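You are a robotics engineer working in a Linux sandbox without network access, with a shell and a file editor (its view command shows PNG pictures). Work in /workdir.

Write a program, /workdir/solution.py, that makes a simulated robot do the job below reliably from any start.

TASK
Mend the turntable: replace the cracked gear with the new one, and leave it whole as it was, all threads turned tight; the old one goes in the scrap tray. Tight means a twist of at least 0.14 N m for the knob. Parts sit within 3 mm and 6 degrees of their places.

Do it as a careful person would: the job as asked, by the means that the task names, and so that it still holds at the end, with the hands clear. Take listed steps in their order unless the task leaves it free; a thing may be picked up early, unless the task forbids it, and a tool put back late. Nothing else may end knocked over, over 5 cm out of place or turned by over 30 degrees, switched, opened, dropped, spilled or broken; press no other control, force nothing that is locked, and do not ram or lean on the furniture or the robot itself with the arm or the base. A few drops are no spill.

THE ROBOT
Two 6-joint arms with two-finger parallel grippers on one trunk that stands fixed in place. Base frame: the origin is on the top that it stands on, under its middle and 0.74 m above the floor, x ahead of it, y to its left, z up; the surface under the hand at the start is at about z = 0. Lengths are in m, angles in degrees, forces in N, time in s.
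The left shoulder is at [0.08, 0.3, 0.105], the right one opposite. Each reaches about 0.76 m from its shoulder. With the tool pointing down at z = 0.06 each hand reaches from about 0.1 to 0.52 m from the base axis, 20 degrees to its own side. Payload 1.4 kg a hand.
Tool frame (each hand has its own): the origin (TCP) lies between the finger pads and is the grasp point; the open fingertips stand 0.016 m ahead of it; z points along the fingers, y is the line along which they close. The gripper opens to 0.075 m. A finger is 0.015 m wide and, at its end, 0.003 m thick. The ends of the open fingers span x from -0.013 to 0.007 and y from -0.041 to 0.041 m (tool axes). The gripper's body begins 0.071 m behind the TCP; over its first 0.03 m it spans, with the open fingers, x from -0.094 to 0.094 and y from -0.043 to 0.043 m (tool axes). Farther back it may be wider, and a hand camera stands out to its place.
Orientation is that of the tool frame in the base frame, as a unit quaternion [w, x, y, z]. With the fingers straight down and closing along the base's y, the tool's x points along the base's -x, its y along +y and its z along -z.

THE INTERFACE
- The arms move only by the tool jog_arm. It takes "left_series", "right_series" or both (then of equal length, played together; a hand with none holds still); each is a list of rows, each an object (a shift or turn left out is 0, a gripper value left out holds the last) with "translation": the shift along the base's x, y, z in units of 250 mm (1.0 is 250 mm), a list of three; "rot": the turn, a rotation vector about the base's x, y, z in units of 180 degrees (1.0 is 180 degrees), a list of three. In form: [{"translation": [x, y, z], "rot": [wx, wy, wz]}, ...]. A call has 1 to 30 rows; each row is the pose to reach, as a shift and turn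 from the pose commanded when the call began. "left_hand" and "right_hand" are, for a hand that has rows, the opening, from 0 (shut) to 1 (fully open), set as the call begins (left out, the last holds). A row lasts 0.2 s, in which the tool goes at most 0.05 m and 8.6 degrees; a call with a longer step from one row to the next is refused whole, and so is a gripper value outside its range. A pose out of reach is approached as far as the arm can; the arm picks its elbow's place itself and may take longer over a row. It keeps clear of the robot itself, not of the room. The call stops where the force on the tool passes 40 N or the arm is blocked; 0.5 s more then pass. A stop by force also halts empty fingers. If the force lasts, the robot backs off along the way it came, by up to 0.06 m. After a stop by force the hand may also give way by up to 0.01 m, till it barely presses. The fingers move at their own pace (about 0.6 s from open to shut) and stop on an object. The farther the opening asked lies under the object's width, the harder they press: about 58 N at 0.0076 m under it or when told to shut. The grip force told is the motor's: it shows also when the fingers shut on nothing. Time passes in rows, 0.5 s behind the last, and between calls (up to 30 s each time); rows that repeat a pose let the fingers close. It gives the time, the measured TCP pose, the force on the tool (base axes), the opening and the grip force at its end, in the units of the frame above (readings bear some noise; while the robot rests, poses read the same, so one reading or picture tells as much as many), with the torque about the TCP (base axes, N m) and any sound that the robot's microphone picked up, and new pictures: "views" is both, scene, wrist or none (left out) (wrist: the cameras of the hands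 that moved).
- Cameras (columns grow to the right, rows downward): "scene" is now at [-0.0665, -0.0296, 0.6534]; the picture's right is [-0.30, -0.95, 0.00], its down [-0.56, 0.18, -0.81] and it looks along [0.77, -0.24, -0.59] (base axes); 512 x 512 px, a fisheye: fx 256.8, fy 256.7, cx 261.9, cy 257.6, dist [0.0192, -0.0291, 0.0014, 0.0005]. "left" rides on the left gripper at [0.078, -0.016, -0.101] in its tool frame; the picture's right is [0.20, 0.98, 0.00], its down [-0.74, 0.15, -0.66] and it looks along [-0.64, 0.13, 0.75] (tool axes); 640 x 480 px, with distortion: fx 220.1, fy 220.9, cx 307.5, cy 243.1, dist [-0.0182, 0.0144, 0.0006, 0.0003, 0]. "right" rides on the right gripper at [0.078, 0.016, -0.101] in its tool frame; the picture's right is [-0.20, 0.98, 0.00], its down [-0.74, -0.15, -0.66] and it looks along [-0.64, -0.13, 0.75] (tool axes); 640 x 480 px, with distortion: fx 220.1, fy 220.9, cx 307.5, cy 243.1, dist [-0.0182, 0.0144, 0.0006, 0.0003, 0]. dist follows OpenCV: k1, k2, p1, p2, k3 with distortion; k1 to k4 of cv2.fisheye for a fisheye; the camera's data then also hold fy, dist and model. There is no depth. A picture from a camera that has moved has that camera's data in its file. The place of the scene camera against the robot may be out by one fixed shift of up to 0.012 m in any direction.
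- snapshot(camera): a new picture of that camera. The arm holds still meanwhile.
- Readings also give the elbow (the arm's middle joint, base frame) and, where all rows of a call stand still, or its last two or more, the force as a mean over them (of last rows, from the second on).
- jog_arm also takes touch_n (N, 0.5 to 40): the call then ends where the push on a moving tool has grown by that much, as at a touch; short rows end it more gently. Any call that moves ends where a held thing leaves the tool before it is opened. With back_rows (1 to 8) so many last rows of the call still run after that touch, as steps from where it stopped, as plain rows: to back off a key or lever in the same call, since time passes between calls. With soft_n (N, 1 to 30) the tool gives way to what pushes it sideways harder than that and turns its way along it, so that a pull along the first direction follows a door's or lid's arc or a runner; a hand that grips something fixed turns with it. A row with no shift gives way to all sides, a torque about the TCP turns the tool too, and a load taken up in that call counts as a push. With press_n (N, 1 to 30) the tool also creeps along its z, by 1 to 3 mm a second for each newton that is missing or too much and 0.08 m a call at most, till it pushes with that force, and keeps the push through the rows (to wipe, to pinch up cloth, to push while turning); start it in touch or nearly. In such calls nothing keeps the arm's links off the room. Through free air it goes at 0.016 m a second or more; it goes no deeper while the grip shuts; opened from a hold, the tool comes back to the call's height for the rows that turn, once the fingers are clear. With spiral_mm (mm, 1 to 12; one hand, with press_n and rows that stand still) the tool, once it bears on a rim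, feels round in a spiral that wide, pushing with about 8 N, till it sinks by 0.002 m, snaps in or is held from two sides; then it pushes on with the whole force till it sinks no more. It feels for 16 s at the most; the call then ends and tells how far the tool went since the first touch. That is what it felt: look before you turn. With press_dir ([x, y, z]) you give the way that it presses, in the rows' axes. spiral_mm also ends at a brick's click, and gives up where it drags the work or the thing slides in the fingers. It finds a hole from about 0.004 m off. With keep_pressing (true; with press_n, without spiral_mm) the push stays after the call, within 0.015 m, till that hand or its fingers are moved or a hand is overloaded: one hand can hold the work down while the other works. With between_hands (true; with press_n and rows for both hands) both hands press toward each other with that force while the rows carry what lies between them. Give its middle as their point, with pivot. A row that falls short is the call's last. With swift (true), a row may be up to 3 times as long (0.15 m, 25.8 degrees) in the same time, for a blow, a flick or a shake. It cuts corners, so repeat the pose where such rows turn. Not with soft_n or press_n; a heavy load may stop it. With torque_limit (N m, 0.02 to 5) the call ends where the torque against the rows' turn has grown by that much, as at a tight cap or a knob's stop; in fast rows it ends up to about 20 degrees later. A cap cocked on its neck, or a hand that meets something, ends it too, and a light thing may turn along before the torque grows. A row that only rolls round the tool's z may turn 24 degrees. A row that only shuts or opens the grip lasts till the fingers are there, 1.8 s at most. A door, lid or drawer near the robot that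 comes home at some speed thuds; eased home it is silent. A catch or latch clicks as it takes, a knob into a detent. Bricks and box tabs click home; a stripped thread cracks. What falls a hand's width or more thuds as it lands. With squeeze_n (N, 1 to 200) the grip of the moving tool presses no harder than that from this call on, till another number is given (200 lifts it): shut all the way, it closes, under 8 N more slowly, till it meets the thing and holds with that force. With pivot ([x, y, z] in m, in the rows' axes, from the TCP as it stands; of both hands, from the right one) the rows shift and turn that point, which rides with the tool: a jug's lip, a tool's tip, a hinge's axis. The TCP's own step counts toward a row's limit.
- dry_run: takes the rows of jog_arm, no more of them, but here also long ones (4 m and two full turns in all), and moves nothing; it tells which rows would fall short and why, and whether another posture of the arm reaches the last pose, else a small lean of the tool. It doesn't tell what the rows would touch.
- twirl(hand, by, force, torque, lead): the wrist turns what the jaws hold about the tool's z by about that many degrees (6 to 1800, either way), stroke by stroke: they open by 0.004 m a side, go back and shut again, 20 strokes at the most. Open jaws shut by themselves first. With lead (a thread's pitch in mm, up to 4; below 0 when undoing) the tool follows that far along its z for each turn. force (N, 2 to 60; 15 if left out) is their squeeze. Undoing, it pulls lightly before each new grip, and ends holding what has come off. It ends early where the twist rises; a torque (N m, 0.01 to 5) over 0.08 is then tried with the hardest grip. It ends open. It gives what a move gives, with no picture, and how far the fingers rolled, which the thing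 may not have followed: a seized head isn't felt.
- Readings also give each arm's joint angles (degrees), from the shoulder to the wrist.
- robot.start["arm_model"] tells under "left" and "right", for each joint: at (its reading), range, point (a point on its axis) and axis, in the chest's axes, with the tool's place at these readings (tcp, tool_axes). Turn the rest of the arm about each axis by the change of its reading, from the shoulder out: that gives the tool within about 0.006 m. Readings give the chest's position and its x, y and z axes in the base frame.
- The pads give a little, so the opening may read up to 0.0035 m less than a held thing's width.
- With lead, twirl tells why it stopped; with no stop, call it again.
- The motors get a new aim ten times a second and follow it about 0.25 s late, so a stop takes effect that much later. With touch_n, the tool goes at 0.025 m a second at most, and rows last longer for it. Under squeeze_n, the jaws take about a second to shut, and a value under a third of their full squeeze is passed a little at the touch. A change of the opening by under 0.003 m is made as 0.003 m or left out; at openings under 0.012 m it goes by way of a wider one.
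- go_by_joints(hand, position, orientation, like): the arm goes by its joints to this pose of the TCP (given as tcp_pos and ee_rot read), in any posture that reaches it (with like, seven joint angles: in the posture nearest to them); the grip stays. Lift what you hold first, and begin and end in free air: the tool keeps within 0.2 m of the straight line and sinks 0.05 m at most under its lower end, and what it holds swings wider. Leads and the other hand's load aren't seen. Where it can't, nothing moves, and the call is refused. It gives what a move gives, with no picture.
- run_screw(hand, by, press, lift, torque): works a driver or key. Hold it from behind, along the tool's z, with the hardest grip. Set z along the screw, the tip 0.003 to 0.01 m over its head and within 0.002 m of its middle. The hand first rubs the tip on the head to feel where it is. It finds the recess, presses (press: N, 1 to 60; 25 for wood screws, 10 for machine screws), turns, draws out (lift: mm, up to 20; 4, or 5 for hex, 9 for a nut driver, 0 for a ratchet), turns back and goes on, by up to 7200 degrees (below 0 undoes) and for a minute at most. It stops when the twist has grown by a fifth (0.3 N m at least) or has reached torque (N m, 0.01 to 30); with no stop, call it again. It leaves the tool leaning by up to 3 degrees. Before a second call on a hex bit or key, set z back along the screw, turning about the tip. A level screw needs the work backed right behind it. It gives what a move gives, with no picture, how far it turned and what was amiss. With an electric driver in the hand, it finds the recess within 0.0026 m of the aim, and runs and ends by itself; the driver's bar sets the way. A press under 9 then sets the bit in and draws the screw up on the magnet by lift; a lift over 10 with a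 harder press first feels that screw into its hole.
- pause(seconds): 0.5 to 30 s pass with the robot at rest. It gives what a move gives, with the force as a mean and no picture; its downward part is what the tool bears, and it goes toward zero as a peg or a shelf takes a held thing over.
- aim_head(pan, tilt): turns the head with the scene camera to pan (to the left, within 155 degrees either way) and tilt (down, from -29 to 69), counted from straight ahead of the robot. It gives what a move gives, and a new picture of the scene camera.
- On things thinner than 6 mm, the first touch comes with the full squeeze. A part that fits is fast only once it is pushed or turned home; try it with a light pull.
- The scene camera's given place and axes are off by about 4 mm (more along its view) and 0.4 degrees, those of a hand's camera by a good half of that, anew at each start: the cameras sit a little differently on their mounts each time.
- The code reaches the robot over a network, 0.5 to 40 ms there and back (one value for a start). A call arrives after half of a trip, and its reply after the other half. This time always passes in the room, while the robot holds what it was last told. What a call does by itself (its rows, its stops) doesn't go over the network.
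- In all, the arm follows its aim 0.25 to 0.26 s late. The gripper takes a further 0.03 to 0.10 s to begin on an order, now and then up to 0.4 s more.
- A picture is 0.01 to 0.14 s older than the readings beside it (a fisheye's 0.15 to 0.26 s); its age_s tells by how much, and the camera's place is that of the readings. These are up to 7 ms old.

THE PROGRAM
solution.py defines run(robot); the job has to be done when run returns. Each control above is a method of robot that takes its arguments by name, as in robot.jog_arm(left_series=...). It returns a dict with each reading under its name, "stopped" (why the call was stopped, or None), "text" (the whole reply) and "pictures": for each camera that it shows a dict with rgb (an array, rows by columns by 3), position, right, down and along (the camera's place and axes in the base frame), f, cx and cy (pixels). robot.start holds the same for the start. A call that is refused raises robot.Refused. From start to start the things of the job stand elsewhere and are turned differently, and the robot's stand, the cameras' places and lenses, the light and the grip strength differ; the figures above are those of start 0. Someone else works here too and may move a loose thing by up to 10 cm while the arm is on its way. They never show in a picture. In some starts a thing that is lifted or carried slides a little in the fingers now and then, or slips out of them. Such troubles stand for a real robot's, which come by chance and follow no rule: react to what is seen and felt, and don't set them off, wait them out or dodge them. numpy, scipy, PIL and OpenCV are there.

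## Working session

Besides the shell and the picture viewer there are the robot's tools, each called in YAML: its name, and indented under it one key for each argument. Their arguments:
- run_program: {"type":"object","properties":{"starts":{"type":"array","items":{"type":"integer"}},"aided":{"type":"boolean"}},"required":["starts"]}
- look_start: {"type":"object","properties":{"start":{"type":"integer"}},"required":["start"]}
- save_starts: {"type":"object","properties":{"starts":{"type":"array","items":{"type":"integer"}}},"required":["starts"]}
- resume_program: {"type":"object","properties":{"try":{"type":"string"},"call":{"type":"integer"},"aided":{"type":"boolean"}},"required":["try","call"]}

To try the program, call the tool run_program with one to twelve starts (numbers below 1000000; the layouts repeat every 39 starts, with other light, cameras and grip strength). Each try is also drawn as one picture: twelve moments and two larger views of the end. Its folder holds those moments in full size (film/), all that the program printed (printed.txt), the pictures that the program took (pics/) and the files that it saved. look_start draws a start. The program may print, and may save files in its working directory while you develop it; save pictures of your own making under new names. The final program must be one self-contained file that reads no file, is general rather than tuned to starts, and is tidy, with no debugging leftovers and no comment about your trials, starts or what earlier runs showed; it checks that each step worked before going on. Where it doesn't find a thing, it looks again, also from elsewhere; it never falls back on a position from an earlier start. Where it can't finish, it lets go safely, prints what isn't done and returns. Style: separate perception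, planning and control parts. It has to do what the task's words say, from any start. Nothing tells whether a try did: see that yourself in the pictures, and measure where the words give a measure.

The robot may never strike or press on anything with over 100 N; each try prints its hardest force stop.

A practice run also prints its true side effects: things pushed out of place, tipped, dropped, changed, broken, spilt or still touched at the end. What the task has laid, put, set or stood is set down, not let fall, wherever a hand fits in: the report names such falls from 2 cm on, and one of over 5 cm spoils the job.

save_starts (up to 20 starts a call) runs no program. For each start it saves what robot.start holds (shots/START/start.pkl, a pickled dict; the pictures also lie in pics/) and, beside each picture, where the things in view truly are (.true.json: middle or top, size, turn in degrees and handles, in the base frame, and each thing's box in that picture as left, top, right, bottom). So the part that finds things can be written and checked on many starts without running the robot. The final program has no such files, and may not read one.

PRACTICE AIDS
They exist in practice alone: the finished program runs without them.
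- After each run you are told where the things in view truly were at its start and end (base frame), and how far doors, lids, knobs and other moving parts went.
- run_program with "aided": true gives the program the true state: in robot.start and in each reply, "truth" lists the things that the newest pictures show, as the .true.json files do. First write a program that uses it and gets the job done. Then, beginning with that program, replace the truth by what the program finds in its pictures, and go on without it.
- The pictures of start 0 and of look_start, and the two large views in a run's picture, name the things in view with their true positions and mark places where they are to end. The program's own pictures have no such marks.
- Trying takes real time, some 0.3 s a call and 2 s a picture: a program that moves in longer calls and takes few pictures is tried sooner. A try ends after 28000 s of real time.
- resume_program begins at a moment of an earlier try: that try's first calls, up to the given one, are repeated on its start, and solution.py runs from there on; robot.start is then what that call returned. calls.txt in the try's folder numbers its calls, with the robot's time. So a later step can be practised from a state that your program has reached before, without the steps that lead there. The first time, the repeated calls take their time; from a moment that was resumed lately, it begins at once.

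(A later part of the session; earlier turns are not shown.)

```bash
cd /workdir && cat src/34_find.py src/40_work.py src/50_arm.py
```

```text
def face_grid(frame, kind, half, step):
    return plane_grid(frame @ Pose(UP * kind.face), half, step)


@lru_cache(maxsize=None)
def platter_template(yaw, step):
    points = plane_grid(level((0, 0, 0), -yaw), PLATTER.radius + 2 * step, step / 2)
    radius = np.hypot(points[..., 0], points[..., 1])
    picture = np.where(radius < PLATTER.radius, 1.0, 0.3)
    for index, centre in enumerate(MARKER_PATTERN.centres):
        picture *= draw_marker(index, points[..., 0] - centre[0], points[..., 1] - centre[1])
    picture[(radius < 0.028) | (radius > PLATTER.radius + 0.005)] = 0.6
    return ndimage.gaussian_filter(picture, 1.5)[::2, ::2].astype(np.float32)


def spot_platter(view, frame, search):
    """Score and rough pose of the platter, if it lies in the x-y plane of a frame."""
    step = 0.0024
    image = view.sample(view.red, face_grid(frame, PLATTER, search + PLATTER.radius, step / 2))
    image = np.sqrt(np.maximum(cv2.GaussianBlur(image, (0, 0), 1)[::2, ::2], 0))
    image[::2] += 0.5    # keeps the correlation defined where the picture is blank
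    spots = [peak(cv2.matchTemplate(image, platter_template(yaw, step), cv2.TM_CCOEFF_NORMED)) + (yaw,)
             for yaw in range(0, 360, 6)]
    score, offset, yaw = max(spots, key=lambda spot: spot[0])
    return score, frame @ level(np.r_[offset * step, 0], yaw)


def find_platter(view, frames, search):
    for frame in frames:
        platter = MARKER_PATTERN.track(view, frame)
        platter = platter or MARKER_PATTERN.track(view, spot_platter(view, frame, search)[1])
        if platter:
            return platter
    return None


def spot_teeth(view, frame, search, colour):
    """Score and rough pose of a gear of this colour, if it lies in the x-y plane of a frame."""
    step = 0.0006
    x, y, _ = np.moveaxis(plane_grid(Pose(), GEAR.radius + 0.002, step), -1, 0)
    ring, face = np.exp(-((np.hypot(x, y) - 0.0257) / 0.0018) ** 2), np.hypot(x, y) < 0.022
    grid = face_grid(frame, GEAR, search + GEAR.radius, step)
    image = np.log(np.maximum(view.sample(view.red, grid), 0) + 10)
    detail = image - cv2.GaussianBlur(image, (0, 0), 0.002 / step)
    detail /= np.sqrt(cv2.GaussianBlur(detail ** 2, (0, 0), 0.003 / step) + 0.03 ** 2)
    cosine, sine = (correlate(detail, ring * wave(TEETH * np.arctan2(y, x)) / ring.sum()) for wave in (np.cos, np.sin))
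    strength = np.hypot(cosine, sine) * (correlate(view.sample(view.colours[colour], grid), face / face.sum()) > 0.4)
    score, offset = peak(strength)
    best = np.argmax(strength)
    return score, frame @ level(np.r_[offset * step, 0], heading([cosine.flat[best], sine.flat[best]]) / TEETH)


def find_gear(view, frames, search, colour):
    score, guess = max((spot_teeth(view, frame, search, colour) for frame in frames), key=lambda spot: spot[0])
    return TOOTH_PATTERN.track(view, guess, stiffness=0.1) if score > 0.2 else None


def correlate(image, kernel):
    return cv2.matchTemplate(image.astype(np.float32), kernel.astype(np.float32), cv2.TM_CCORR)


def spot_shapes(view, evidence, frame, half, search, step, rim):
    """Places in the x-y plane of a frame where the evidence fills an outline but not its rim, the best first."""
    points = plane_grid(Pose(), np.linalg.norm(half) + rim, step)
    image = view.sample(evidence, plane_grid(frame, search + np.linalg.norm(half) + rim, step))
    yaws = range(0, 180, 10) if len(half) > 1 else [0]
    scores = []
    for yaw in yaws:
        outside = Solid(level((0, 0, 0), yaw), half, 0).outside(points)
        within, around = outside < 0, (outside > 0.3 * rim) & (outside < rim)
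        scores.append(correlate(image, within / within.sum() - around / around.sum()))
    best, turns = np.max(scores, 0), np.argmax(scores, 0)
    cells = np.argwhere((best == ndimage.maximum_filter(best, int(2 * half[0] / step))) & (best > 0.3))
    spots = [(best[i, j], frame @ level(np.r_[([i, j] - (np.array(best.shape) - 1) / 2) * step, 0], yaws[turns[i, j]]))
             for i, j in cells]
    return sorted(spots, key=lambda spot: -spot[0])


def spot_discs(view, frame, search, kind, colour, least):
    """Rough poses of round patches of a part's size and colour, the best first."""
    evidence = view.colours[colour] - 0.5 * view.colours["bench"]
    spots = spot_shapes(view, evidence, frame @ Pose(UP * kind.face), (kind.radius,), search, 0.002, 0.016)
    return [pose @ Pose(-UP * kind.face) for score, pose in spots if score > least]


KNOB_BODIES = (cylinder(KNOB.width / 2, 0.0105, 0.020), cylinder(0.008, 0, 0.0105))    # its head and its stem


def knob_footing(knob):
    """The point under the middle of the knob's head, at the height of whatever it lies on."""
    return at_height(knob.apply(UP * KNOB.face), knob.apply(np.concatenate(KNOB_BODIES))[:, 2].min())


def knob_rests(footing):
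    """The poses in which the knob can lie: upright, on head and stem, on the rim of its head, or upside down."""
    turns = [(0, 0), (180, 0)] + [(tilt, yaw) for tilt in (53, 90) for yaw in range(0, 360, 6)]
    poses = [level((0, 0, 0), yaw) @ Pose(R=turn([0, tilt, 0])) for tilt, yaw in turns]
    return [pose.shifted(footing - knob_footing(pose)) for pose in poses]


def bore_evidence(view, knob):
    """Positive where a pose turns the knob's bore to the camera and a dark spot is there, negative where none is."""
    sight = view.pose.p - knob.p
    if -knob.R[:, 2] @ sight < 0.4 * np.linalg.norm(sight):
        return 0.0
    face = cv2.blur(view.sample(view.red, plane_grid(knob, 0.005, 0.0005)), (4, 4))
    return 0.7 - face[6:-6, 6:-6].min() / (np.percentile(face, 70) + 1)


def sight_plane(view, point):
    """A frame at a point: level, unless it has to be tipped to face a camera that sees it at a flat angle."""
    sight = view.pose.p - point
    slant = heading([sight[2], gap(view.pose.p, point)])
    return level(point, heading(sight)) @ Pose(R=turn([0, max(slant - 42, 0), 0]))


def fit_knob(view, frame, poses):
    """Shift each pose along a frame's x-y plane on to the red patch there; returns how well they fit, and where."""
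    step, half, eye = 0.0005, 0.034, frame.inverse().apply(view.pose.p)
    seen = view.sample(view.colours["red"], plane_grid(frame, half, step)) > 0.5
    seen = ndimage.binary_fill_holes(ndimage.binary_opening(seen, iterations=2))
    scores, places = np.zeros(len(poses)), np.array([knob.p for knob in poses])
    for index, knob in enumerate(poses if seen.any() else ()):
        for _ in range(2):
            drawn = np.zeros(seen.shape, np.uint8)
            for rays in ((frame.inverse() @ knob).apply(body) - eye for body in KNOB_BODIES):
                cells = ((eye - rays * eye[2] / rays[:, 2:])[:, 1::-1] + half) / step
                cv2.fillConvexPoly(drawn, cv2.convexHull(np.round(cells * 16).astype(np.int32)), 1, cv2.LINE_8, 4)
            knob = knob.shifted(frame.R[:, :2] @ (np.argwhere(seen).mean(0) - np.argwhere(drawn).mean(0)) * step)
        scores[index] = np.sum(seen & drawn) / np.sum(seen | drawn) + 0.3 * bore_evidence(view, knob)
        places[index] = knob.p
    return scores, places


def find_knob(view, poses, search):
    """Pose of the knob by its outline, taking it to lie as one of these poses of one footing does; or None."""
    frame, fits = sight_plane(view, poses[0].apply(UP * KNOB.face)), []
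    for spot in spot_discs(view, frame @ Pose(-UP * KNOB.face), search, KNOB, "red", 0.5)[:3]:
        shift = spot.apply(UP * KNOB.face) - frame.p
        fits += zip(*fit_knob(view, frame.shifted(shift), [knob.shifted(shift) for knob in poses]), poses)
    score, place, knob = max(fits, key=lambda fit: fit[0], default=(0, None, None))
    return Pose(place, knob.R) if score > 0.7 else None


def find_knob_rest(views, footing):
    """How the knob lies at a footing. One outline leaves that open, so the views have to be from different sides."""
    frame, poses = Pose(footing + UP * KNOB.face), knob_rests(footing)
    scores, places = map(np.array, zip(*(fit_knob(view, frame, poses) for view in views)))
    weights = np.clip(scores.max(1) - 0.75, 1e-6, 0.15)    # a view that shows it only in part counts for less
    middles = np.average(places, 0, weights)
    best = np.argmax(np.average(scores - 20 * np.linalg.norm(places - middles, axis=2), 0, weights))
    return Pose(middles[best], poses[best].R)


def find_tray(view, centre, search, hidden=None):
    """Pose of the scrap tray; hidden holds the points of a part that may hang in front of it."""
    shown = 1 if hidden is None else 1 - view.silhouette(hidden)
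    orange, bench = view.colours["orange"] * shown, view.colours["bench"]
    frame = Pose(at_height(centre, TRAY[2] / 2))
    for score, tray in spot_shapes(view, orange - 0.5 * bench, frame, TRAY[:2], search, 0.003, 0.025)[:1]:
        inside = plane_grid(tray, 0.045, 0.003)
        if score > 0.5 and view.sample(orange, inside).mean() > 0.25 and view.sample(bench, inside).mean() < 0.1:
            return level(at_height(tray.p, 0), tray.yaw)
    return None


def housing_yaw(views, spindle):
    """The turn of the housing about the spindle at which it covers least of what is seen as bench."""
    grids = [plane_grid(Pose(at_height(spindle, z)), 0.12, 0.003) for z in (0, HOUSING[2])]
    bench = np.max([view.sample(view.colours["bench"], grid) for view in views for grid in grids], 0) > 0.5
    return min(range(0, 180, 3), key=lambda yaw: np.clip(
        0.008 - Solid(level(spindle, yaw), HOUSING[:2], 0).outside(grids[0][bench]), 0, None).sum())


@dataclass
class Part:
    """A loose part, with the pose at which it was last seen."""
    name: str
    kind: Kind
    colour: str
    pose: Pose = None
    fallen: bool = False    # it may lie any way up

    @property
    def toppled(self):
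        return self.kind is KNOB and self.pose.tilt > 30

    def solids(self):
        lift = self.pose.p[2] + self.kind.radius * np.sin(np.radians(min(self.pose.tilt, 90)))
        return [Solid(self.pose, (self.kind.radius,), lift + self.kind.face),
                Solid(self.pose, (self.kind.width / 2,), self.pose.p[2] + self.kind.height)]

    def spot(self, view, centre, search):
        if self.kind is not PLATTER:
            return spot_discs(view, Pose(centre), search, self.kind, self.colour, 0.9)[:3]
        score, platter = spot_platter(view, Pose(centre), search)
        return [platter] if score > 0.45 else []

    def find(self, view, frames, search):
        """Its pose in a close view, near one of these frames, or None."""
        if self.kind is PLATTER:
            return find_platter(view, frames, search)
        if self.kind is KNOB:
            return find_knob(view, frames, search)
        return find_gear(view, frames, search, self.colour)


class Workplace:
    """What is known of the bench within one arm's reach: where it is bare, and what stands on it."""
    STEP, HALF = 0.004, 0.68

    def __init__(self, foot):
        self.foot = foot
        self.cells = plane_grid(Pose(foot), self.HALF, self.STEP)
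        self.explained = np.zeros(self.cells.shape[:2], bool)
        self.mast_foot = Solid(Pose(), (0.065,), 0.08)
        self.robot_parts = [self.mast_foot, Solid(Pose(), (0.03,), 0.6),
                            Solid(Pose(foot), (0.04, 0.1), 0.012), Solid(Pose(foot), (0.04,), 0.06)]
        self.housing = self.tray = None
        self.knob, self.platter = Part("knob", KNOB, "red"), Part("platter", PLATTER, "white")
        self.old_gear, self.new_gear = Part("cracked gear", GEAR, "tan"), Part("new gear", GEAR, "white")

    def learn(self, view):
        bare = (view.sample(view.colours["bench"] * view.shown, self.cells) > 0.7).astype(np.uint8)
        _, patches, sizes, _ = cv2.connectedComponentsWithStats(cv2.morphologyEx(bare, cv2.MORPH_OPEN, np.ones((3, 3))))
        self.explained |= (patches > 0) & (sizes[patches, cv2.CC_STAT_AREA] > 150)

    def solids(self, without=None):
        """The known things, apart from one part."""
        found = list(self.robot_parts)
        if self.housing:
            found += [Solid(self.housing, FLANGES[:2], FLANGES[2]), Solid(self.housing, HOUSING[:2], HOUSING[2]),
                      Solid(self.housing, (0.07,), GEAR_TRAIN_TOP), Solid(self.housing, (0.005,), SPINDLE_TOP)]
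        if self.tray:
            found += [Solid(self.tray, TRAY[:2], TRAY_FLOOR), Solid(self.tray, TRAY[:2], TRAY[2], wall=0.006)]
        for part in (self.knob, self.platter, self.old_gear, self.new_gear):
            if part.pose and part is not without:
                found += part.solids()
        return found

    def heights(self, without=None, reserved=()):
        """A height for each cell. What was never seen bare and is no known thing is taken to rise steeply."""
        for solid in self.solids():
            self.explained |= solid.outside(self.cells) < 0.01
        depth = ndimage.distance_transform_edt(ndimage.binary_opening(~self.explained)) * self.STEP
        heights = np.where(depth > 0, np.minimum(0.02 + 3 * depth, 0.3), 0)
        for solid in self.solids(without) + list(reserved):
            heights = np.maximum(heights, solid.heights(self.cells))
        return heights

    def support(self, point, part):
        """The height of what a part would rest on at a point."""
        return max(solid.heights(point) for solid in self.solids(part))

    def lookup(self, grid, points):
        index = np.round((points[:, :2] - self.foot[:2] + self.HALF) / self.STEP).astype(int)
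        return grid[tuple(np.clip(index, 0, len(grid) - 1).T)]

    def spots(self, part, view):
        """Rough poses at which a wide view may show a part on the bench."""
        centre, search = (self.foot, 0.55) if view.fisheye else (at_height(view.pose.p, 0), 0.3)
        return [spot for spot in part.spot(view, centre, search)
                if view.shows(spot.p) and all(solid.outside(spot.p) > 0 for solid in self.robot_parts)]

    def locate(self, part, view, search):
        """A part's pose in a close view, near its last one or on any surface that it may have fallen on; or None."""
        levels = [0.0]
        if gap(part.pose.p, self.housing.p) < 0.2:
            levels = [KNOB.seat + 0.004, PLATTER.seat + PLATTER.face, GEAR.seat + 0.006, HOUSING[2], 0.0]
        if part.kind is not KNOB:
            return part.find(view, [part.pose] + [level(at_height(part.pose.p, z), part.pose.yaw) for z in levels
                                                  if abs(z - part.pose.p[2]) > 0.006 or part.pose.tilt > 3], search)
        if not part.fallen:
            return part.find(view, [part.pose], search)
        poses = (part.find(view, knob_rests(at_height(part.pose.p, z)), search) for z in levels)
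        for footing in map(knob_footing, filter(None, poses)):
            if abs(self.support(footing, part) - footing[2]) < 0.011:
                return level(footing)
        return None

    def forget(self, point, radius):
        self.explained &= Solid(Pose(point), (radius,), 0).outside(self.cells) > 0


# ---------------------------------------------------------------- planning

JOINTS = [0, 1, 3, 4, 5, 6]


class ArmModel:
    """Kinematics of one arm, with the errors of its joint readings and of its camera mount."""

    def __init__(self, start, side):
        model = start["arm_model"][side]
        chest = Pose(start["chest position"], np.array(start["chest axes"]).T)
        self.home = np.array(model["at"])[JOINTS]
        self.limits = np.array(model["range"])[JOINTS]
        self.points = chest.apply(np.array(model["point"])[JOINTS])
        axes = np.array(model["axis"])[JOINTS] @ chest.R.T
        self.axes = axes / np.linalg.norm(axes, axis=1, keepdims=True)
        self.home_tool = chest @ Pose(model["tcp"], Rotation.from_matrix(np.array(model["tool_axes"]).T).as_matrix())
        self.foot = at_height(self.points[0], 0)
        self.offsets = np.zeros(6)
        self.mount_error = Pose()

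    def links(self, joints):
        frames = [Pose()]
        for point, axis, angle in zip(self.points, self.axes, joints - self.home):
            R = turn(axis * angle)
            frames.append(frames[-1] @ Pose(point - R @ point, R))
        return frames

    def limbs(self, joints):
        """Points round each of the arm's straight parts."""
        spine = [self.foot] + [frame.apply(point) for frame, point in zip(self.links(joints), self.points)]
        box = 0.03 * np.mgrid[-1:2:2, -1:2:2, -1:2:2].reshape(3, -1).T
        return [np.r_[a + box, b + box] for a, b in zip(spine, spine[1:])]

    def forward(self, joints):
        return self.links(joints)[-1] @ self.home_tool

    def error(self, joints):
        """The motion that takes a pose of the hand as it is read to where it truly is."""
        return self.links(joints + self.offsets)[-1] @ self.links(joints)[-1].inverse()

    def camera(self, joints, told):
        """Where the hand's camera truly is."""
        return self.error(joints) @ told @ self.mount_error

    def solve(self, tool):
        """Joint readings that truly bring the tool to a pose, and how far they stay inside their ranges."""
        azimuth = heading(tool.p - self.foot)
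        joints = self.home.copy()
        joints[0] += (azimuth - heading(self.home_tool.p - self.foot)) * self.axes[0, 2]
        joints[1:4] = 10, 105, 65
        joints[5] += wrap(tool_yaw(tool) - azimuth) * self.axes[5, 2]
        for _ in range(25):
            frames = self.links(joints + self.offsets)
            now = frames[-1] @ self.home_tool
            miss = np.r_[tool.p - now.p, np.radians(turn_vector(tool.R @ now.R.T))]
            if np.abs(miss).max() < 1e-5:
                return joints, np.minimum(joints - self.limits[:, 0], self.limits[:, 1] - joints).min()
            axes = np.array([frame.R @ axis for frame, axis in zip(frames, self.axes)])
            arms = now.p - np.array([frame.apply(point) for frame, point in zip(frames, self.points)])
            step = np.degrees(np.linalg.lstsq(np.c_[np.cross(axes, arms), axes].T, miss, rcond=1e-4)[0])
            joints += step * min(1.0, 25 / np.abs(step).max())
        return joints, -90.0

    def as_read(self, tool):
        """The pose that is read when the tool truly stands at this one."""
        joints, slack = self.solve(tool)
        return self.forward(joints) if slack > -90 else tool

    def calibrate(self, sightings, platter):
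        """Fit the errors, and the place of the level platter, to its poses as the camera saw them."""
        def apply(x):
            self.offsets = x[:6]
            self.mount_error = Pose(x[6:9] * 1e-3, turn(x[9:12]))
            return level(platter.p + np.r_[x[12:14], 0] * 1e-3, platter.yaw + x[14])

        def misfit(x):
            frame = apply(x)
            rows = [x[:12] / [0.7, 1, 1, 1.5, 3, 3, 3, 3, 3, 0.25, 0.25, 0.25]]
            for joints, told, seen in sightings:
                modelled, measured = self.camera(joints, told), frame @ seen.inverse()
                rows += [(modelled.p - measured.p) / 0.0004, turn_vector(modelled.R @ measured.R.T) / 0.12]
            return np.concatenate(rows)

        return apply(least_squares(misfit, np.zeros(15), loss="soft_l1", f_scale=2.5).x)
```

```bash
cd /workdir && cat src/55_plan.py src/60_control.py
```

```text
def finger_outline(opening):
    """Points on the edges of the fingers, in the tool's frame."""
    rise = np.arange(0, 0.085, 0.006)
    return np.concatenate([np.c_[x, side * (opening / 2 + outer * (0.003 + 0.2 * rise)), FINGERTIP - rise]
                           for x in (np.maximum(-0.013 - 1.2 * rise, -0.094), 0.007 + 0.28 * rise)
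                           for side in (-1, 1) for outer in (0, 1)])


def hand_outline(opening):
    """Points on the underside of the fingers, the gripper's body and its camera."""
    body = np.mgrid[-0.094:0.03:7j, -0.06:0.06:7j, -0.065:-0.065:1j].reshape(3, -1).T
    camera = np.mgrid[0.03:0.11:5j, -0.05:0.05:5j, -0.08:-0.08:1j].reshape(3, -1).T
    return np.r_[finger_outline(opening), body, camera]


def part_outline(kind):
    return np.concatenate([cylinder(radius, 0) for radius in np.arange(kind.radius, 0, -0.012)])


def grip_pose(kind, lean=0.0):
    """The tool's pose in the frame of a part that it grips, leaning about the fingertips."""
    tips = kind.held - FINGERTIP + 0.01 * abs(np.sin(np.radians(lean)))
    return fingers_down(UP * tips, 0, lean) @ Pose(-UP * FINGERTIP)


def least_roll(yaw, roll):
    """The usual cost of a grasp with this heading, which rolls the hand so far from its middle."""
    return abs(roll) / 45


class Planner:
    """Chooses postures, routes and parking places that keep the hand and its load clear."""
    CRUISE, CEILING, MARGIN = 0.045, 0.16, 0.012
    POSTURES = [(roll, 0) for roll in range(-105, 106, 15)] + [(0, -15), (0, 15), (0, 30)]
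    STEEPEST = 36    # the lean at which the hand still clears the bench
    BANDS = [(0.2, 0.3), (0.25, 0.25), (0.2, 0.2), (0.15, 0.15)]

    def __init__(self, model, work):
        self.model, self.work = model, work

    def azimuth(self, point):
        return heading(point - self.model.foot)

    def chart(self, without, spread):
        return ndimage.maximum_filter(self.work.heights(without), 2 * int(round(spread / self.work.STEP)) + 1)

    def depths(self, chart, tool, outline):
        """How deep each point of an outline lies in what the chart shows."""
        points = tool.apply(outline)
        return self.work.lookup(chart, points) - points[:, 2]

    def floor(self, load):
        """The chart for travel: everything with a margin, and over any loose thing that may have been moved."""
        return np.maximum(self.chart(load, 0.008) + self.MARGIN, self.CRUISE)

    def rank(self, stances, outline, part):
        """The stances (cost, tool pose) that the arm can reach from above, the one with most room first."""
        near, wide = self.chart(part, 0.004), self.chart(part, 0.02)
        ranked = []
        for cost, tool in stances:
            if min(self.model.solve(tool.shifted(UP * rise))[1] for rise in (0, self.CRUISE)) > 2:
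                cost += np.clip(self.depths(near, tool, outline), 0, None).sum() / 0.003
                cost += np.clip(self.depths(wide, tool, outline), 0, None).sum() / 0.1
                ranked.append((cost, tool))
        return [tool for _, tool in sorted(ranked, key=lambda entry: entry[0])]

    def grasps(self, part, outline, roll_cost):
        if part.toppled:
            return self.rank(self.righting_grasps(part.pose), outline, part)
        stances = []
        for roll, lean in self.POSTURES:
            yaw = self.azimuth(part.pose.p) + roll
            frame = part.pose @ level((0, 0, 0), yaw - part.pose.yaw)
            if part.pose.tilt < 3:
                frame = level(part.pose.p, yaw)
            stances.append((roll_cost(yaw, roll) + abs(lean) / 5, frame @ grip_pose(part.kind, lean)))
        return self.rank(stances, outline, part)

    def righting_grasps(self, knob):
        """Stances across the head of a toppled knob, the hand leaning over as far as it can the way the knob has."""
        head, floor = knob.apply(UP * KNOB.face), knob_footing(knob)[2] + 0.004
        for way in [heading(knob.R[:, 2])] if knob.tilt < 150 else self.azimuth(head) + np.arange(0, 360, 30):
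            for lean in self.STEEPEST * np.linspace(-1, 1, 8):
                tool = fingers_down(head, way + 180 * (lean > 0), lean) @ Pose(UP * (0.008 - FINGERTIP))
                yield -abs(lean) / 5, tool.shifted(UP * max(0, floor - tool.apply(UP * FINGERTIP)[2]))

    def righting_stances(self, grip, point):
        """Stances that set a toppled knob down as near upright as the hand can lean, lying across the arm's reach."""
        needed = heading([-grip.R[2, 2], -grip.R[0, 2]])
        for roll in range(-105, 106, 15):
            for lean in np.clip(needed, -self.STEEPEST, self.STEEPEST) * np.linspace(0, 1, 4):
                tool = fingers_down(point, self.azimuth(point) + roll, lean)
                cost = abs(needed - lean) / 5 + abs(abs(roll) - 90) / 45
                yield cost, tool.shifted(point - knob_footing(tool @ grip))

    def set_downs(self, part, grip, outline, point, may_lean):
        """Tool poses that stand a held part on a point; where it may lean, on the edge of its underside."""
        if part.kind is KNOB and grip.tilt < 170:
            return self.rank(self.righting_stances(grip, point), hand_outline(KNOB.width), part)
        rest = grip.inverse()
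        rest = level((0, 0, 0), -tool_yaw(rest)) @ rest
        stances = []
        for roll, lean in self.POSTURES:
            if may_lean or not lean:
                edge = part.kind.radius * abs(np.sin(np.radians(lean)))
                frame = level(point + UP * edge, self.azimuth(point) + roll) @ Pose(R=turn([0, -lean, 0]))
                stances.append((abs(roll) / 45 + abs(lean) / 5, frame @ rest))
        return self.rank(stances, outline, part)

    def room(self, heights, top=0.0):
        """The distance of each cell from the nearest thing that is higher than top."""
        return ndimage.distance_transform_edt(heights <= top) * self.work.STEP

    def way_out(self, part):
        """The level shift that draws a part out from under the mast's foot, which overhangs the bench."""
        foot = self.work.mast_foot
        if foot.outside(part.pose.p) > part.kind.radius or part.pose.p[2] > foot.top:
            return np.zeros(3)
        shifts = self.work.cells[self.room(self.work.heights(part)) > part.kind.radius] - at_height(part.pose.p, 0)
        return min(shifts, key=np.linalg.norm, default=np.zeros(3))

    def parking(self, part, reserved=()):
        """Bare places for a part at an easy reach, the roomiest and nearest to the turntable first."""
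        cells, heights = self.work.cells, self.work.heights(part, reserved)
        room, headroom = self.room(heights) - part.kind.radius, self.room(heights, SPINDLE_TOP)
        reach, way = (np.hypot(*(cells - point).T[:2]).T for point in (self.model.foot, self.work.housing.p))
        merit = 4 * np.minimum(room, 0.025) + np.minimum(room, 0.05) + 2 * np.minimum(headroom, 0.14) - 0.6 * way
        merit -= 3 * np.maximum(np.abs(reach - 0.28) - 0.09, 0)
        usable = (room > 0.008) & (reach > 0.13) & (reach < 0.45) & (cells[..., 0] > self.model.foot[0])
        places = []
        for point in cells[usable][np.argsort(-merit[usable])]:
            if all(gap(point, other) > 0.06 for other in places):
                places.append(point)
            if len(places) == 8:
                break
        return places

    def over(self, tool, outline, load, least):
        """The pose straight above this one from which the hand can travel."""
        return tool.shifted(UP * max(least, self.depths(self.floor(load), tool, outline).max()))

    def sweep(self, start, goal, band):
        """Poses at height zero that swing round the arm's foot, keeping within a band of reaches on the way."""
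        ends, leans = [], []
        for pose in (start, goal):
            azimuth, yaw = self.azimuth(pose.p), tool_yaw(pose)
            ends.append(np.array([gap(pose.p, self.model.foot), azimuth, wrap(yaw - azimuth)]))
            leans.append(Pose(R=turn(-UP * yaw) @ pose.R))
        corners = [ends[0]] + [np.r_[np.clip(end[0], *band), end[1:]] for end in ends] + [ends[1]]
        steps = []
        for a, b in zip(corners, corners[1:]):
            steps += list(np.linspace(a, b, int(np.abs((b - a) / [0.006, 1.2, 3]).max()) + 1, endpoint=False))
        steps.append(ends[1])
        return [level(self.model.foot + direction(azimuth) * reach, azimuth + roll) @ leans[0].towards(leans[1], share)
                for (reach, azimuth, roll), share in zip(steps, np.linspace(0, 1, len(steps)))]

    def routes(self, start, goal, outline, load):
        """Ways to the goal within the arm's range, as low as the things on them allow; the most direct first."""
        floor, reaches = self.floor(load), np.array([gap(pose.p, self.model.foot) for pose in (start, goal)])
        detours = [band for band in self.BANDS if np.abs(np.clip(reaches, *band) - reaches).max() > 0.02]
        for band in [(0, np.inf)] + detours:
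            poses = self.sweep(start, goal, band)
            heights = np.array([self.depths(floor, pose, outline).max() for pose in poses])
            leaving = np.array([gap(pose.p, start.p) < 0.015 and pose.angle(start) < 7 for pose in poses])
            if heights[0] > start.p[2]:
                heights[leaving] = start.p[2]
            heights = np.maximum(heights, min(start.p[2], goal.p[2]))
            heights[0], heights[-1] = start.p[2], max(heights[-1], goal.p[2])
            index = np.arange(len(poses))
            heights = (heights - 0.008 * np.abs(index - index[:, None])).max(1)
            poses = [pose.shifted(UP * z) for pose, z in zip(poses, heights)]
            poses = poses[:-1:2] + [poses[-1], goal]
            if heights.max() < 0.25 and all(self.model.solve(pose)[1] > 0 for pose in poses[:0:-1]):
                yield poses


# ----------------------------------------------------------------- control

class Setback(Exception):
    """A step went wrong and is worth another try."""


class Hand:
    """Moves one hand by true poses and takes its pictures."""
    FULL_OPENING = 0.075

    def __init__(self, robot, side):
        self.robot, self.side = robot, side
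        self.model = ArmModel(robot.start, side)
        self.reply = robot.start
        self.aim = self.read
        self.opening = self.width

    @property
    def joints(self):
        return np.array(self.reply[self.side + "_joint angles"])[JOINTS]

    @property
    def read(self):
        w, x, y, z = self.reply[self.side + "_ee_rot"]
        return Pose(self.reply[self.side + "_tcp_pos"], Rotation.from_quat([x, y, z, w]).as_matrix())

    @property
    def tool(self):
        return self.model.error(self.joints) @ self.read

    @property
    def width(self):
        return self.reply[self.side + "_width"]

    @property
    def lift(self):
        """The upward force on the tool."""
        return self.reply[self.side + "_contact_force"][2]

    @property
    def twist(self):
        """The torque on the tool about the vertical."""
        return self.reply[self.side + "_moment"][2]

    def look(self):
        view = View(self.robot.snapshot(camera=self.side)["pictures"][self.side])
        view.pose = self.model.camera(self.joints, view.told)
        view.hide(self.tool.apply(finger_outline(self.width + 0.012)))
        return view

    def series(self, poses):
        return {self.side + "_series": [{"translation": ((pose.p - self.aim.p) / 0.25).tolist(),
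                                         "rot": (turn_vector(pose.R @ self.aim.R.T) / 180).tolist()} for pose in poses]}

    def jog(self, poses, opening=None, **options):
        """Play rows through these poses, given as the arm reads them. Tells whether they ran to their end."""
        if opening is not None:
            self.opening = opening
            options[self.side + "_hand"] = opening / self.FULL_OPENING
        self.reply = self.robot.jog_arm(**self.series(poses), **options)
        done = not self.reply["stopped"] and not any("out of reach" in key for key in self.reply)
        self.aim = poses[-1] if done else self.read
        return done

    def can_follow(self, path):
        """Whether the arm can take these poses without meeting its limits or the robot itself."""
        poses = [self.model.as_read(pose) for pose in path[::-(len(path) // 12 + 1)][::-1]]
        return not any("fall short" in key for key in self.robot.dry_run(**self.series(poses)))

    def follow(self, path, pace=0.025, turning=7.5, **options):
        """Go through true poses at so many metres and degrees a row, and come to rest."""
        poses = [self.aim] + [self.model.as_read(pose) for pose in path]
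        rows = np.r_[0, np.cumsum([max(np.linalg.norm(b.p - a.p) / pace, a.angle(b) / turning, 1e-6)
                                   for a, b in zip(poses, poses[1:])])]
        marks = np.interp(np.linspace(0, rows[-1], int(rows[-1]) + 2)[1:], rows, np.arange(len(poses)))
        poses += poses[-1:]
        poses = [poses[int(mark)].towards(poses[int(mark) + 1], mark % 1) for mark in marks] + poses[-1:]
        return all(self.jog(poses[i:i + 30], **options) for i in range(0, len(poses), 30))

    def glide(self, path, **options):
        """Follow a path through free air, and learn by how much the arm trails its aim."""
        if not self.follow(path, **options):
            raise Setback("the arm was stopped on its way")
        self.aim = self.aim.towards(self.read, 0.3)

    def nudge(self, shift, rotation=(0, 0, 0), pace=0.004, **options):
        """Go on from the present aim, whatever the arm trails it by."""
        goal = self.aim.shifted(shift).turned(rotation)
        count = int(max(np.linalg.norm(shift) / pace, np.linalg.norm(rotation) / 3)) + 1
        return self.jog([self.aim.towards(goal, (i + 1) / count) for i in range(count)] + [goal], **options)

    def correct(self, goal, **options):
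        """Take up what the tool's reading still lacks of a true pose."""
        return self.nudge(goal.p - self.tool.p, turn_vector(goal.R @ self.tool.R.T), **options)

    def settle(self, goal, tolerance=0.001):
        """Come down on a pose till it is met, each time from above, so that the joints' friction stays on one side."""
        if self.tool.angle(goal) > 5 or gap(self.tool.p, goal.p) > 0.02:
            self.glide([goal.shifted(UP * max(self.tool.p[2] - goal.p[2], 0.009))])
        for gain in (1.0, 0.8, 0.6, 0.6):
            end = self.aim.shifted(gain * (goal.p - self.tool.p)).turned(gain * turn_vector(goal.R @ self.tool.R.T))
            if not self.jog([end.shifted(UP * rise) for rise in (0.009, 0.009, 0.006, 0.003, 0, 0)]):
                raise Setback("the hand was stopped as it came down")
            if gap(self.tool.p, goal.p) < tolerance and abs(self.tool.p[2] - goal.p[2]) < 0.0015:
                break
        self.aim = self.read

    def lower(self, z, force=9):
        """Go straight down to a height or a touch; tells whether it was a touch."""
        return not self.nudge(UP * (z - self.tool.p[2]), touch_n=force)

    def tap(self, rest, depth, twist):
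        """Lift a little above an aim at which the load just bears, then press below it, twisting to and fro."""
        pressing = [rest.shifted(-UP * depth).turned(UP * twist * sense) for sense in (0, 1, 0, -1, 0, 0)]
        self.jog([rest.shifted(UP * rise) for rise in (0.004, 0.004, 0.001, -0.002)] + pressing)

    def set_fingers(self, opening, **options):
        self.jog([self.aim], opening, **options)
```

```bash
cd /workdir && cat src/70_handler.py
```

```text
class Handler:
    """Finds, grips, carries and sets down the parts with one hand."""
    PLAY = 0.016    # how much wider than a part the fingers open

    def __init__(self, robot, side):
        self.robot = robot
        self.hand, self.idle_hand = Hand(robot, side), Hand(robot, "left" if side == "right" else "right")
        self.work = Workplace(self.hand.model.foot)
        self.planner = Planner(self.hand.model, self.work)
        self.scene_shift = np.zeros(3)
        self.load = self.grip = None

    def look(self):
        view = self.hand.look()
        self.work.learn(view)
        return view

    def overlook(self):
        view = View(self.robot.snapshot(camera="scene")["pictures"]["scene"])
        view.pose = view.told.shifted(self.scene_shift)
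        for hand in (self.hand, self.idle_hand):
            for limb in hand.model.limbs(hand.joints):
                view.hide(limb)
        self.work.learn(view)
        return view

    def outline(self):
        if self.load:
            return np.r_[hand_outline(self.hand.width), self.grip.apply(part_outline(self.load.kind))]
        return hand_outline(self.hand.opening)

    def envelope(self):
        """Points of the hand and its load that are to be kept clear in travel."""
        return np.r_[self.outline(), hand_outline(0)]

    def carry(self, path, **options):
        """Glide along a path, and see that the load is still there."""
        try:
            self.hand.glide(path, **options)
        finally:
            self.check_load()

    def travel(self, goal, then=()):
        """Go to a pose by a clear way, if there is one and the arm can then take some more poses; tells whether."""
        for route in self.planner.routes(self.hand.tool, goal, self.envelope(), self.load):
            if self.hand.can_follow(route + list(then)):
                self.carry(route, pace=0.02 if self.load else 0.03)
                return True
        return False

    def go_over(self, stances, least):
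        """Travel to above the first stance that the arm can take, and return that stance."""
        for stance in stances:
            above = self.planner.over(stance, self.envelope(), self.load, least)
            if self.hand.model.solve(above)[1] > 0 and self.travel(above, [stance]):
                return stance
        return None

    def rise(self, least=0.03):
        """Go straight up till hand and load are clear of everything, or as far as the arm can."""
        way_out = self.planner.way_out(self.load) if self.load else np.zeros(3)
        if way_out.any():
            self.carry([self.hand.tool.shifted(UP * 0.006 + shift) for shift in (0, way_out)], pace=0.008, touch_n=25)
        tool = self.hand.tool
        top = min(self.planner.over(tool, self.envelope(), self.load, least).p[2], self.planner.CEILING)
        path = [tool.shifted(UP * rise) for rise in np.arange(top - tool.p[2], 0.002, -0.005)[::-1]]
        path = [pose for pose in path if self.hand.model.solve(pose)[1] > 0.5]
        if path:
            self.carry(path, **({"pace": 0.008, "touch_n": 25} if self.load else {"pace": 0.02}))

    def lookouts(self):
        """Bring the hand to one place after another, from which the cameras see different parts of the bench."""
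        for azimuth in (0, -35, 35, 70, -70):
            post = fingers_down(at_height(self.work.foot + direction(azimuth) * 0.24, 0.14), azimuth)
            if self.travel(post):
                yield

    def guesses(self, part):
        """Places where a part that isn't where it was last seen may be, one after another.

        The knob bears no pattern to tell it from other red things, so it is sought only near that place.
        """
        last, tried = part.pose.p, []
        for _ in chain([None], self.lookouts()):
            spots = self.work.spots(part, self.overlook()) + self.work.spots(part, self.look())
            for spot in sorted(spots, key=lambda spot: gap(spot.p, last) > 0.15):
                if all(gap(spot.p, p) > 0.02 for p in tried) and (part.kind is not KNOB or gap(spot.p, last) < 0.25):
                    tried.append(spot.p)
                    yield spot

    def measure(self, part, search):
        pose = self.work.locate(part, self.look(), search)
        part.pose = pose or part.pose
        return pose is not None

    def inspect(self, knob):
        """Look for a fallen knob from several sides and see how it has come to lie; tells whether that was seen."""
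        views = []
        for roll in (0, -75, 75, 0, -75):
            point = knob_footing(knob.pose)
            posts = [fingers_down(point + UP * KNOB.held, self.planner.azimuth(point) + roll * share, lean)
                     for share, lean in ((1, 0), (0.6, 0), (1, 15))]
            if len(views) < 3 and self.go_over(posts, 0.04):
                view = self.look()
                pose = self.work.locate(knob, view, 0.12)
                if pose:
                    knob.pose, views = pose, views + [view] if gap(pose.p, point) < 0.02 else []
        if len(views) > 1:
            knob.pose, knob.fallen = find_knob_rest(views, knob.pose.p), False
        return not knob.fallen

    def reach_for(self, part, roll_cost=least_roll):
        """Bring the open fingers round a part, following it if it has been moved."""
        self.hand.set_fingers(part.kind.width + self.PLAY)
        guesses = self.guesses(part)
        for _ in range(14):
            known = part.kind is not KNOB or not part.fallen or self.inspect(part)
            expected = part.pose
            stance = known and self.go_over(self.planner.grasps(part, self.outline(), roll_cost), 0.04)
            if not (stance and self.measure(part, 0.12)):
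                part.pose, part.fallen = next(guesses, None) or expected, True
                if part.pose is expected:
                    break
                continue
            if np.linalg.norm(part.pose.p - expected.p) > 0.01 or abs(part.pose.tilt - expected.tilt) > 3:
                continue
            stance, expected = stance.shifted(part.pose.p - expected.p), part.pose
            self.hand.glide([stance.shifted(UP * 0.015)], pace=0.015)
            if self.measure(part, 0.015) and np.linalg.norm(part.pose.p - expected.p) < 0.004:
                return self.hand.settle(stance.shifted(part.pose.p - expected.p), 0.0013)
            self.rise()
        raise Setback(f"the {part.name} was not found at rest within reach")

    def holds(self, part):
        return -0.005 < self.hand.width - part.kind.width < 0.003

    def close_on(self, part):
        self.hand.set_fingers(0)
        if not self.holds(part):
            raise Setback(f"the fingers missed the {part.name}")

    def pick(self, part, roll_cost=least_roll):
        """Have a part in the hand, clear of everything."""
        if not self.load:
            self.reach_for(part, roll_cost)
            self.close_on(part)
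            self.take(part)
        self.rise()

    def take(self, part):
        """Count a part that the fingers have shut on as the load; they have drawn it into their middle."""
        self.load, self.grip = part, self.hand.tool.inverse() @ part.pose
        self.grip.p[1] = 0

    def check_hold(self, part):
        if not self.holds(part):
            self.load, part.fallen = None, True
            part.pose = level(at_height(part.pose.p, self.work.support(part.pose.p, part)), part.pose.yaw)
            raise Setback(f"the {part.name} slipped out of the fingers")

    def check_load(self):
        if self.load:
            self.load.pose = self.hand.tool @ self.grip
            self.check_hold(self.load)

    def measure_grip(self):
        """See how the load sits in the fingers; returns the view, or None if the load can't be made out."""
        view, tool = self.look(), self.hand.tool
        pivot = tool @ Pose(UP * 0.01)
        frames = [pivot @ Pose(R=turn([0, pitch, 0])) @ pivot.inverse() @ tool @ self.grip for pitch in (0, -9, 9)]
        pose = self.load.find(view, frames[:1] if self.load.kind is KNOB else frames, 0.015)
        if pose:
            self.load.pose, self.grip = pose, tool.inverse() @ pose
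        return view if pose else None

    def release(self):
        part = self.load
        part.pose, self.load = self.hand.tool @ self.grip, None
        part.fallen = self.grip.tilt < 170
        self.hand.set_fingers(part.kind.width + self.PLAY)
        self.rise(0.04)

    def set_down(self, stance):
        """Lower the load till it is felt to stand, and let it go."""
        self.carry([stance.shifted(UP * 0.022)], pace=0.012)
        self.hand.correct(stance.shifted(UP * 0.018))
        touched = any(self.hand.lower(stance.p[2] - 0.016) and self.hand.tool.p[2] < stance.p[2] + 0.008
                      for _ in range(2))
        self.check_load()
        if not touched:
            self.work.forget(self.load.pose.p, self.load.kind.radius)
            raise Setback(f"the {self.load.name} didn't come to stand where it should")
        self.release()

    def park(self, reserved=()):
        """Set the load down on a bare part of the bench."""
        part = self.load
        self.measure_grip()
        self.overlook()
        for point in self.planner.parking(part, reserved):
            stance = self.go_over(self.planner.set_downs(part, self.grip, self.outline(), point, False), 0.03)
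            if stance:
                before = self.grip
                self.measure_grip()
                self.set_down(stance @ before @ self.grip.inverse() if self.grip.angle(before) > 7 else stance)
                self.measure(part, 0.03)
                return
        raise Setback(f"there is no room to set the {part.name} down")

    def recover(self):
        """After a setback, open fingers that hold nothing and get clear."""
        with suppress(Setback):
            self.check_load()
        if not self.load:
            self.hand.set_fingers(min(max(self.hand.width + self.PLAY, 0.045), Hand.FULL_OPENING))
        self.rise(0.01)
```

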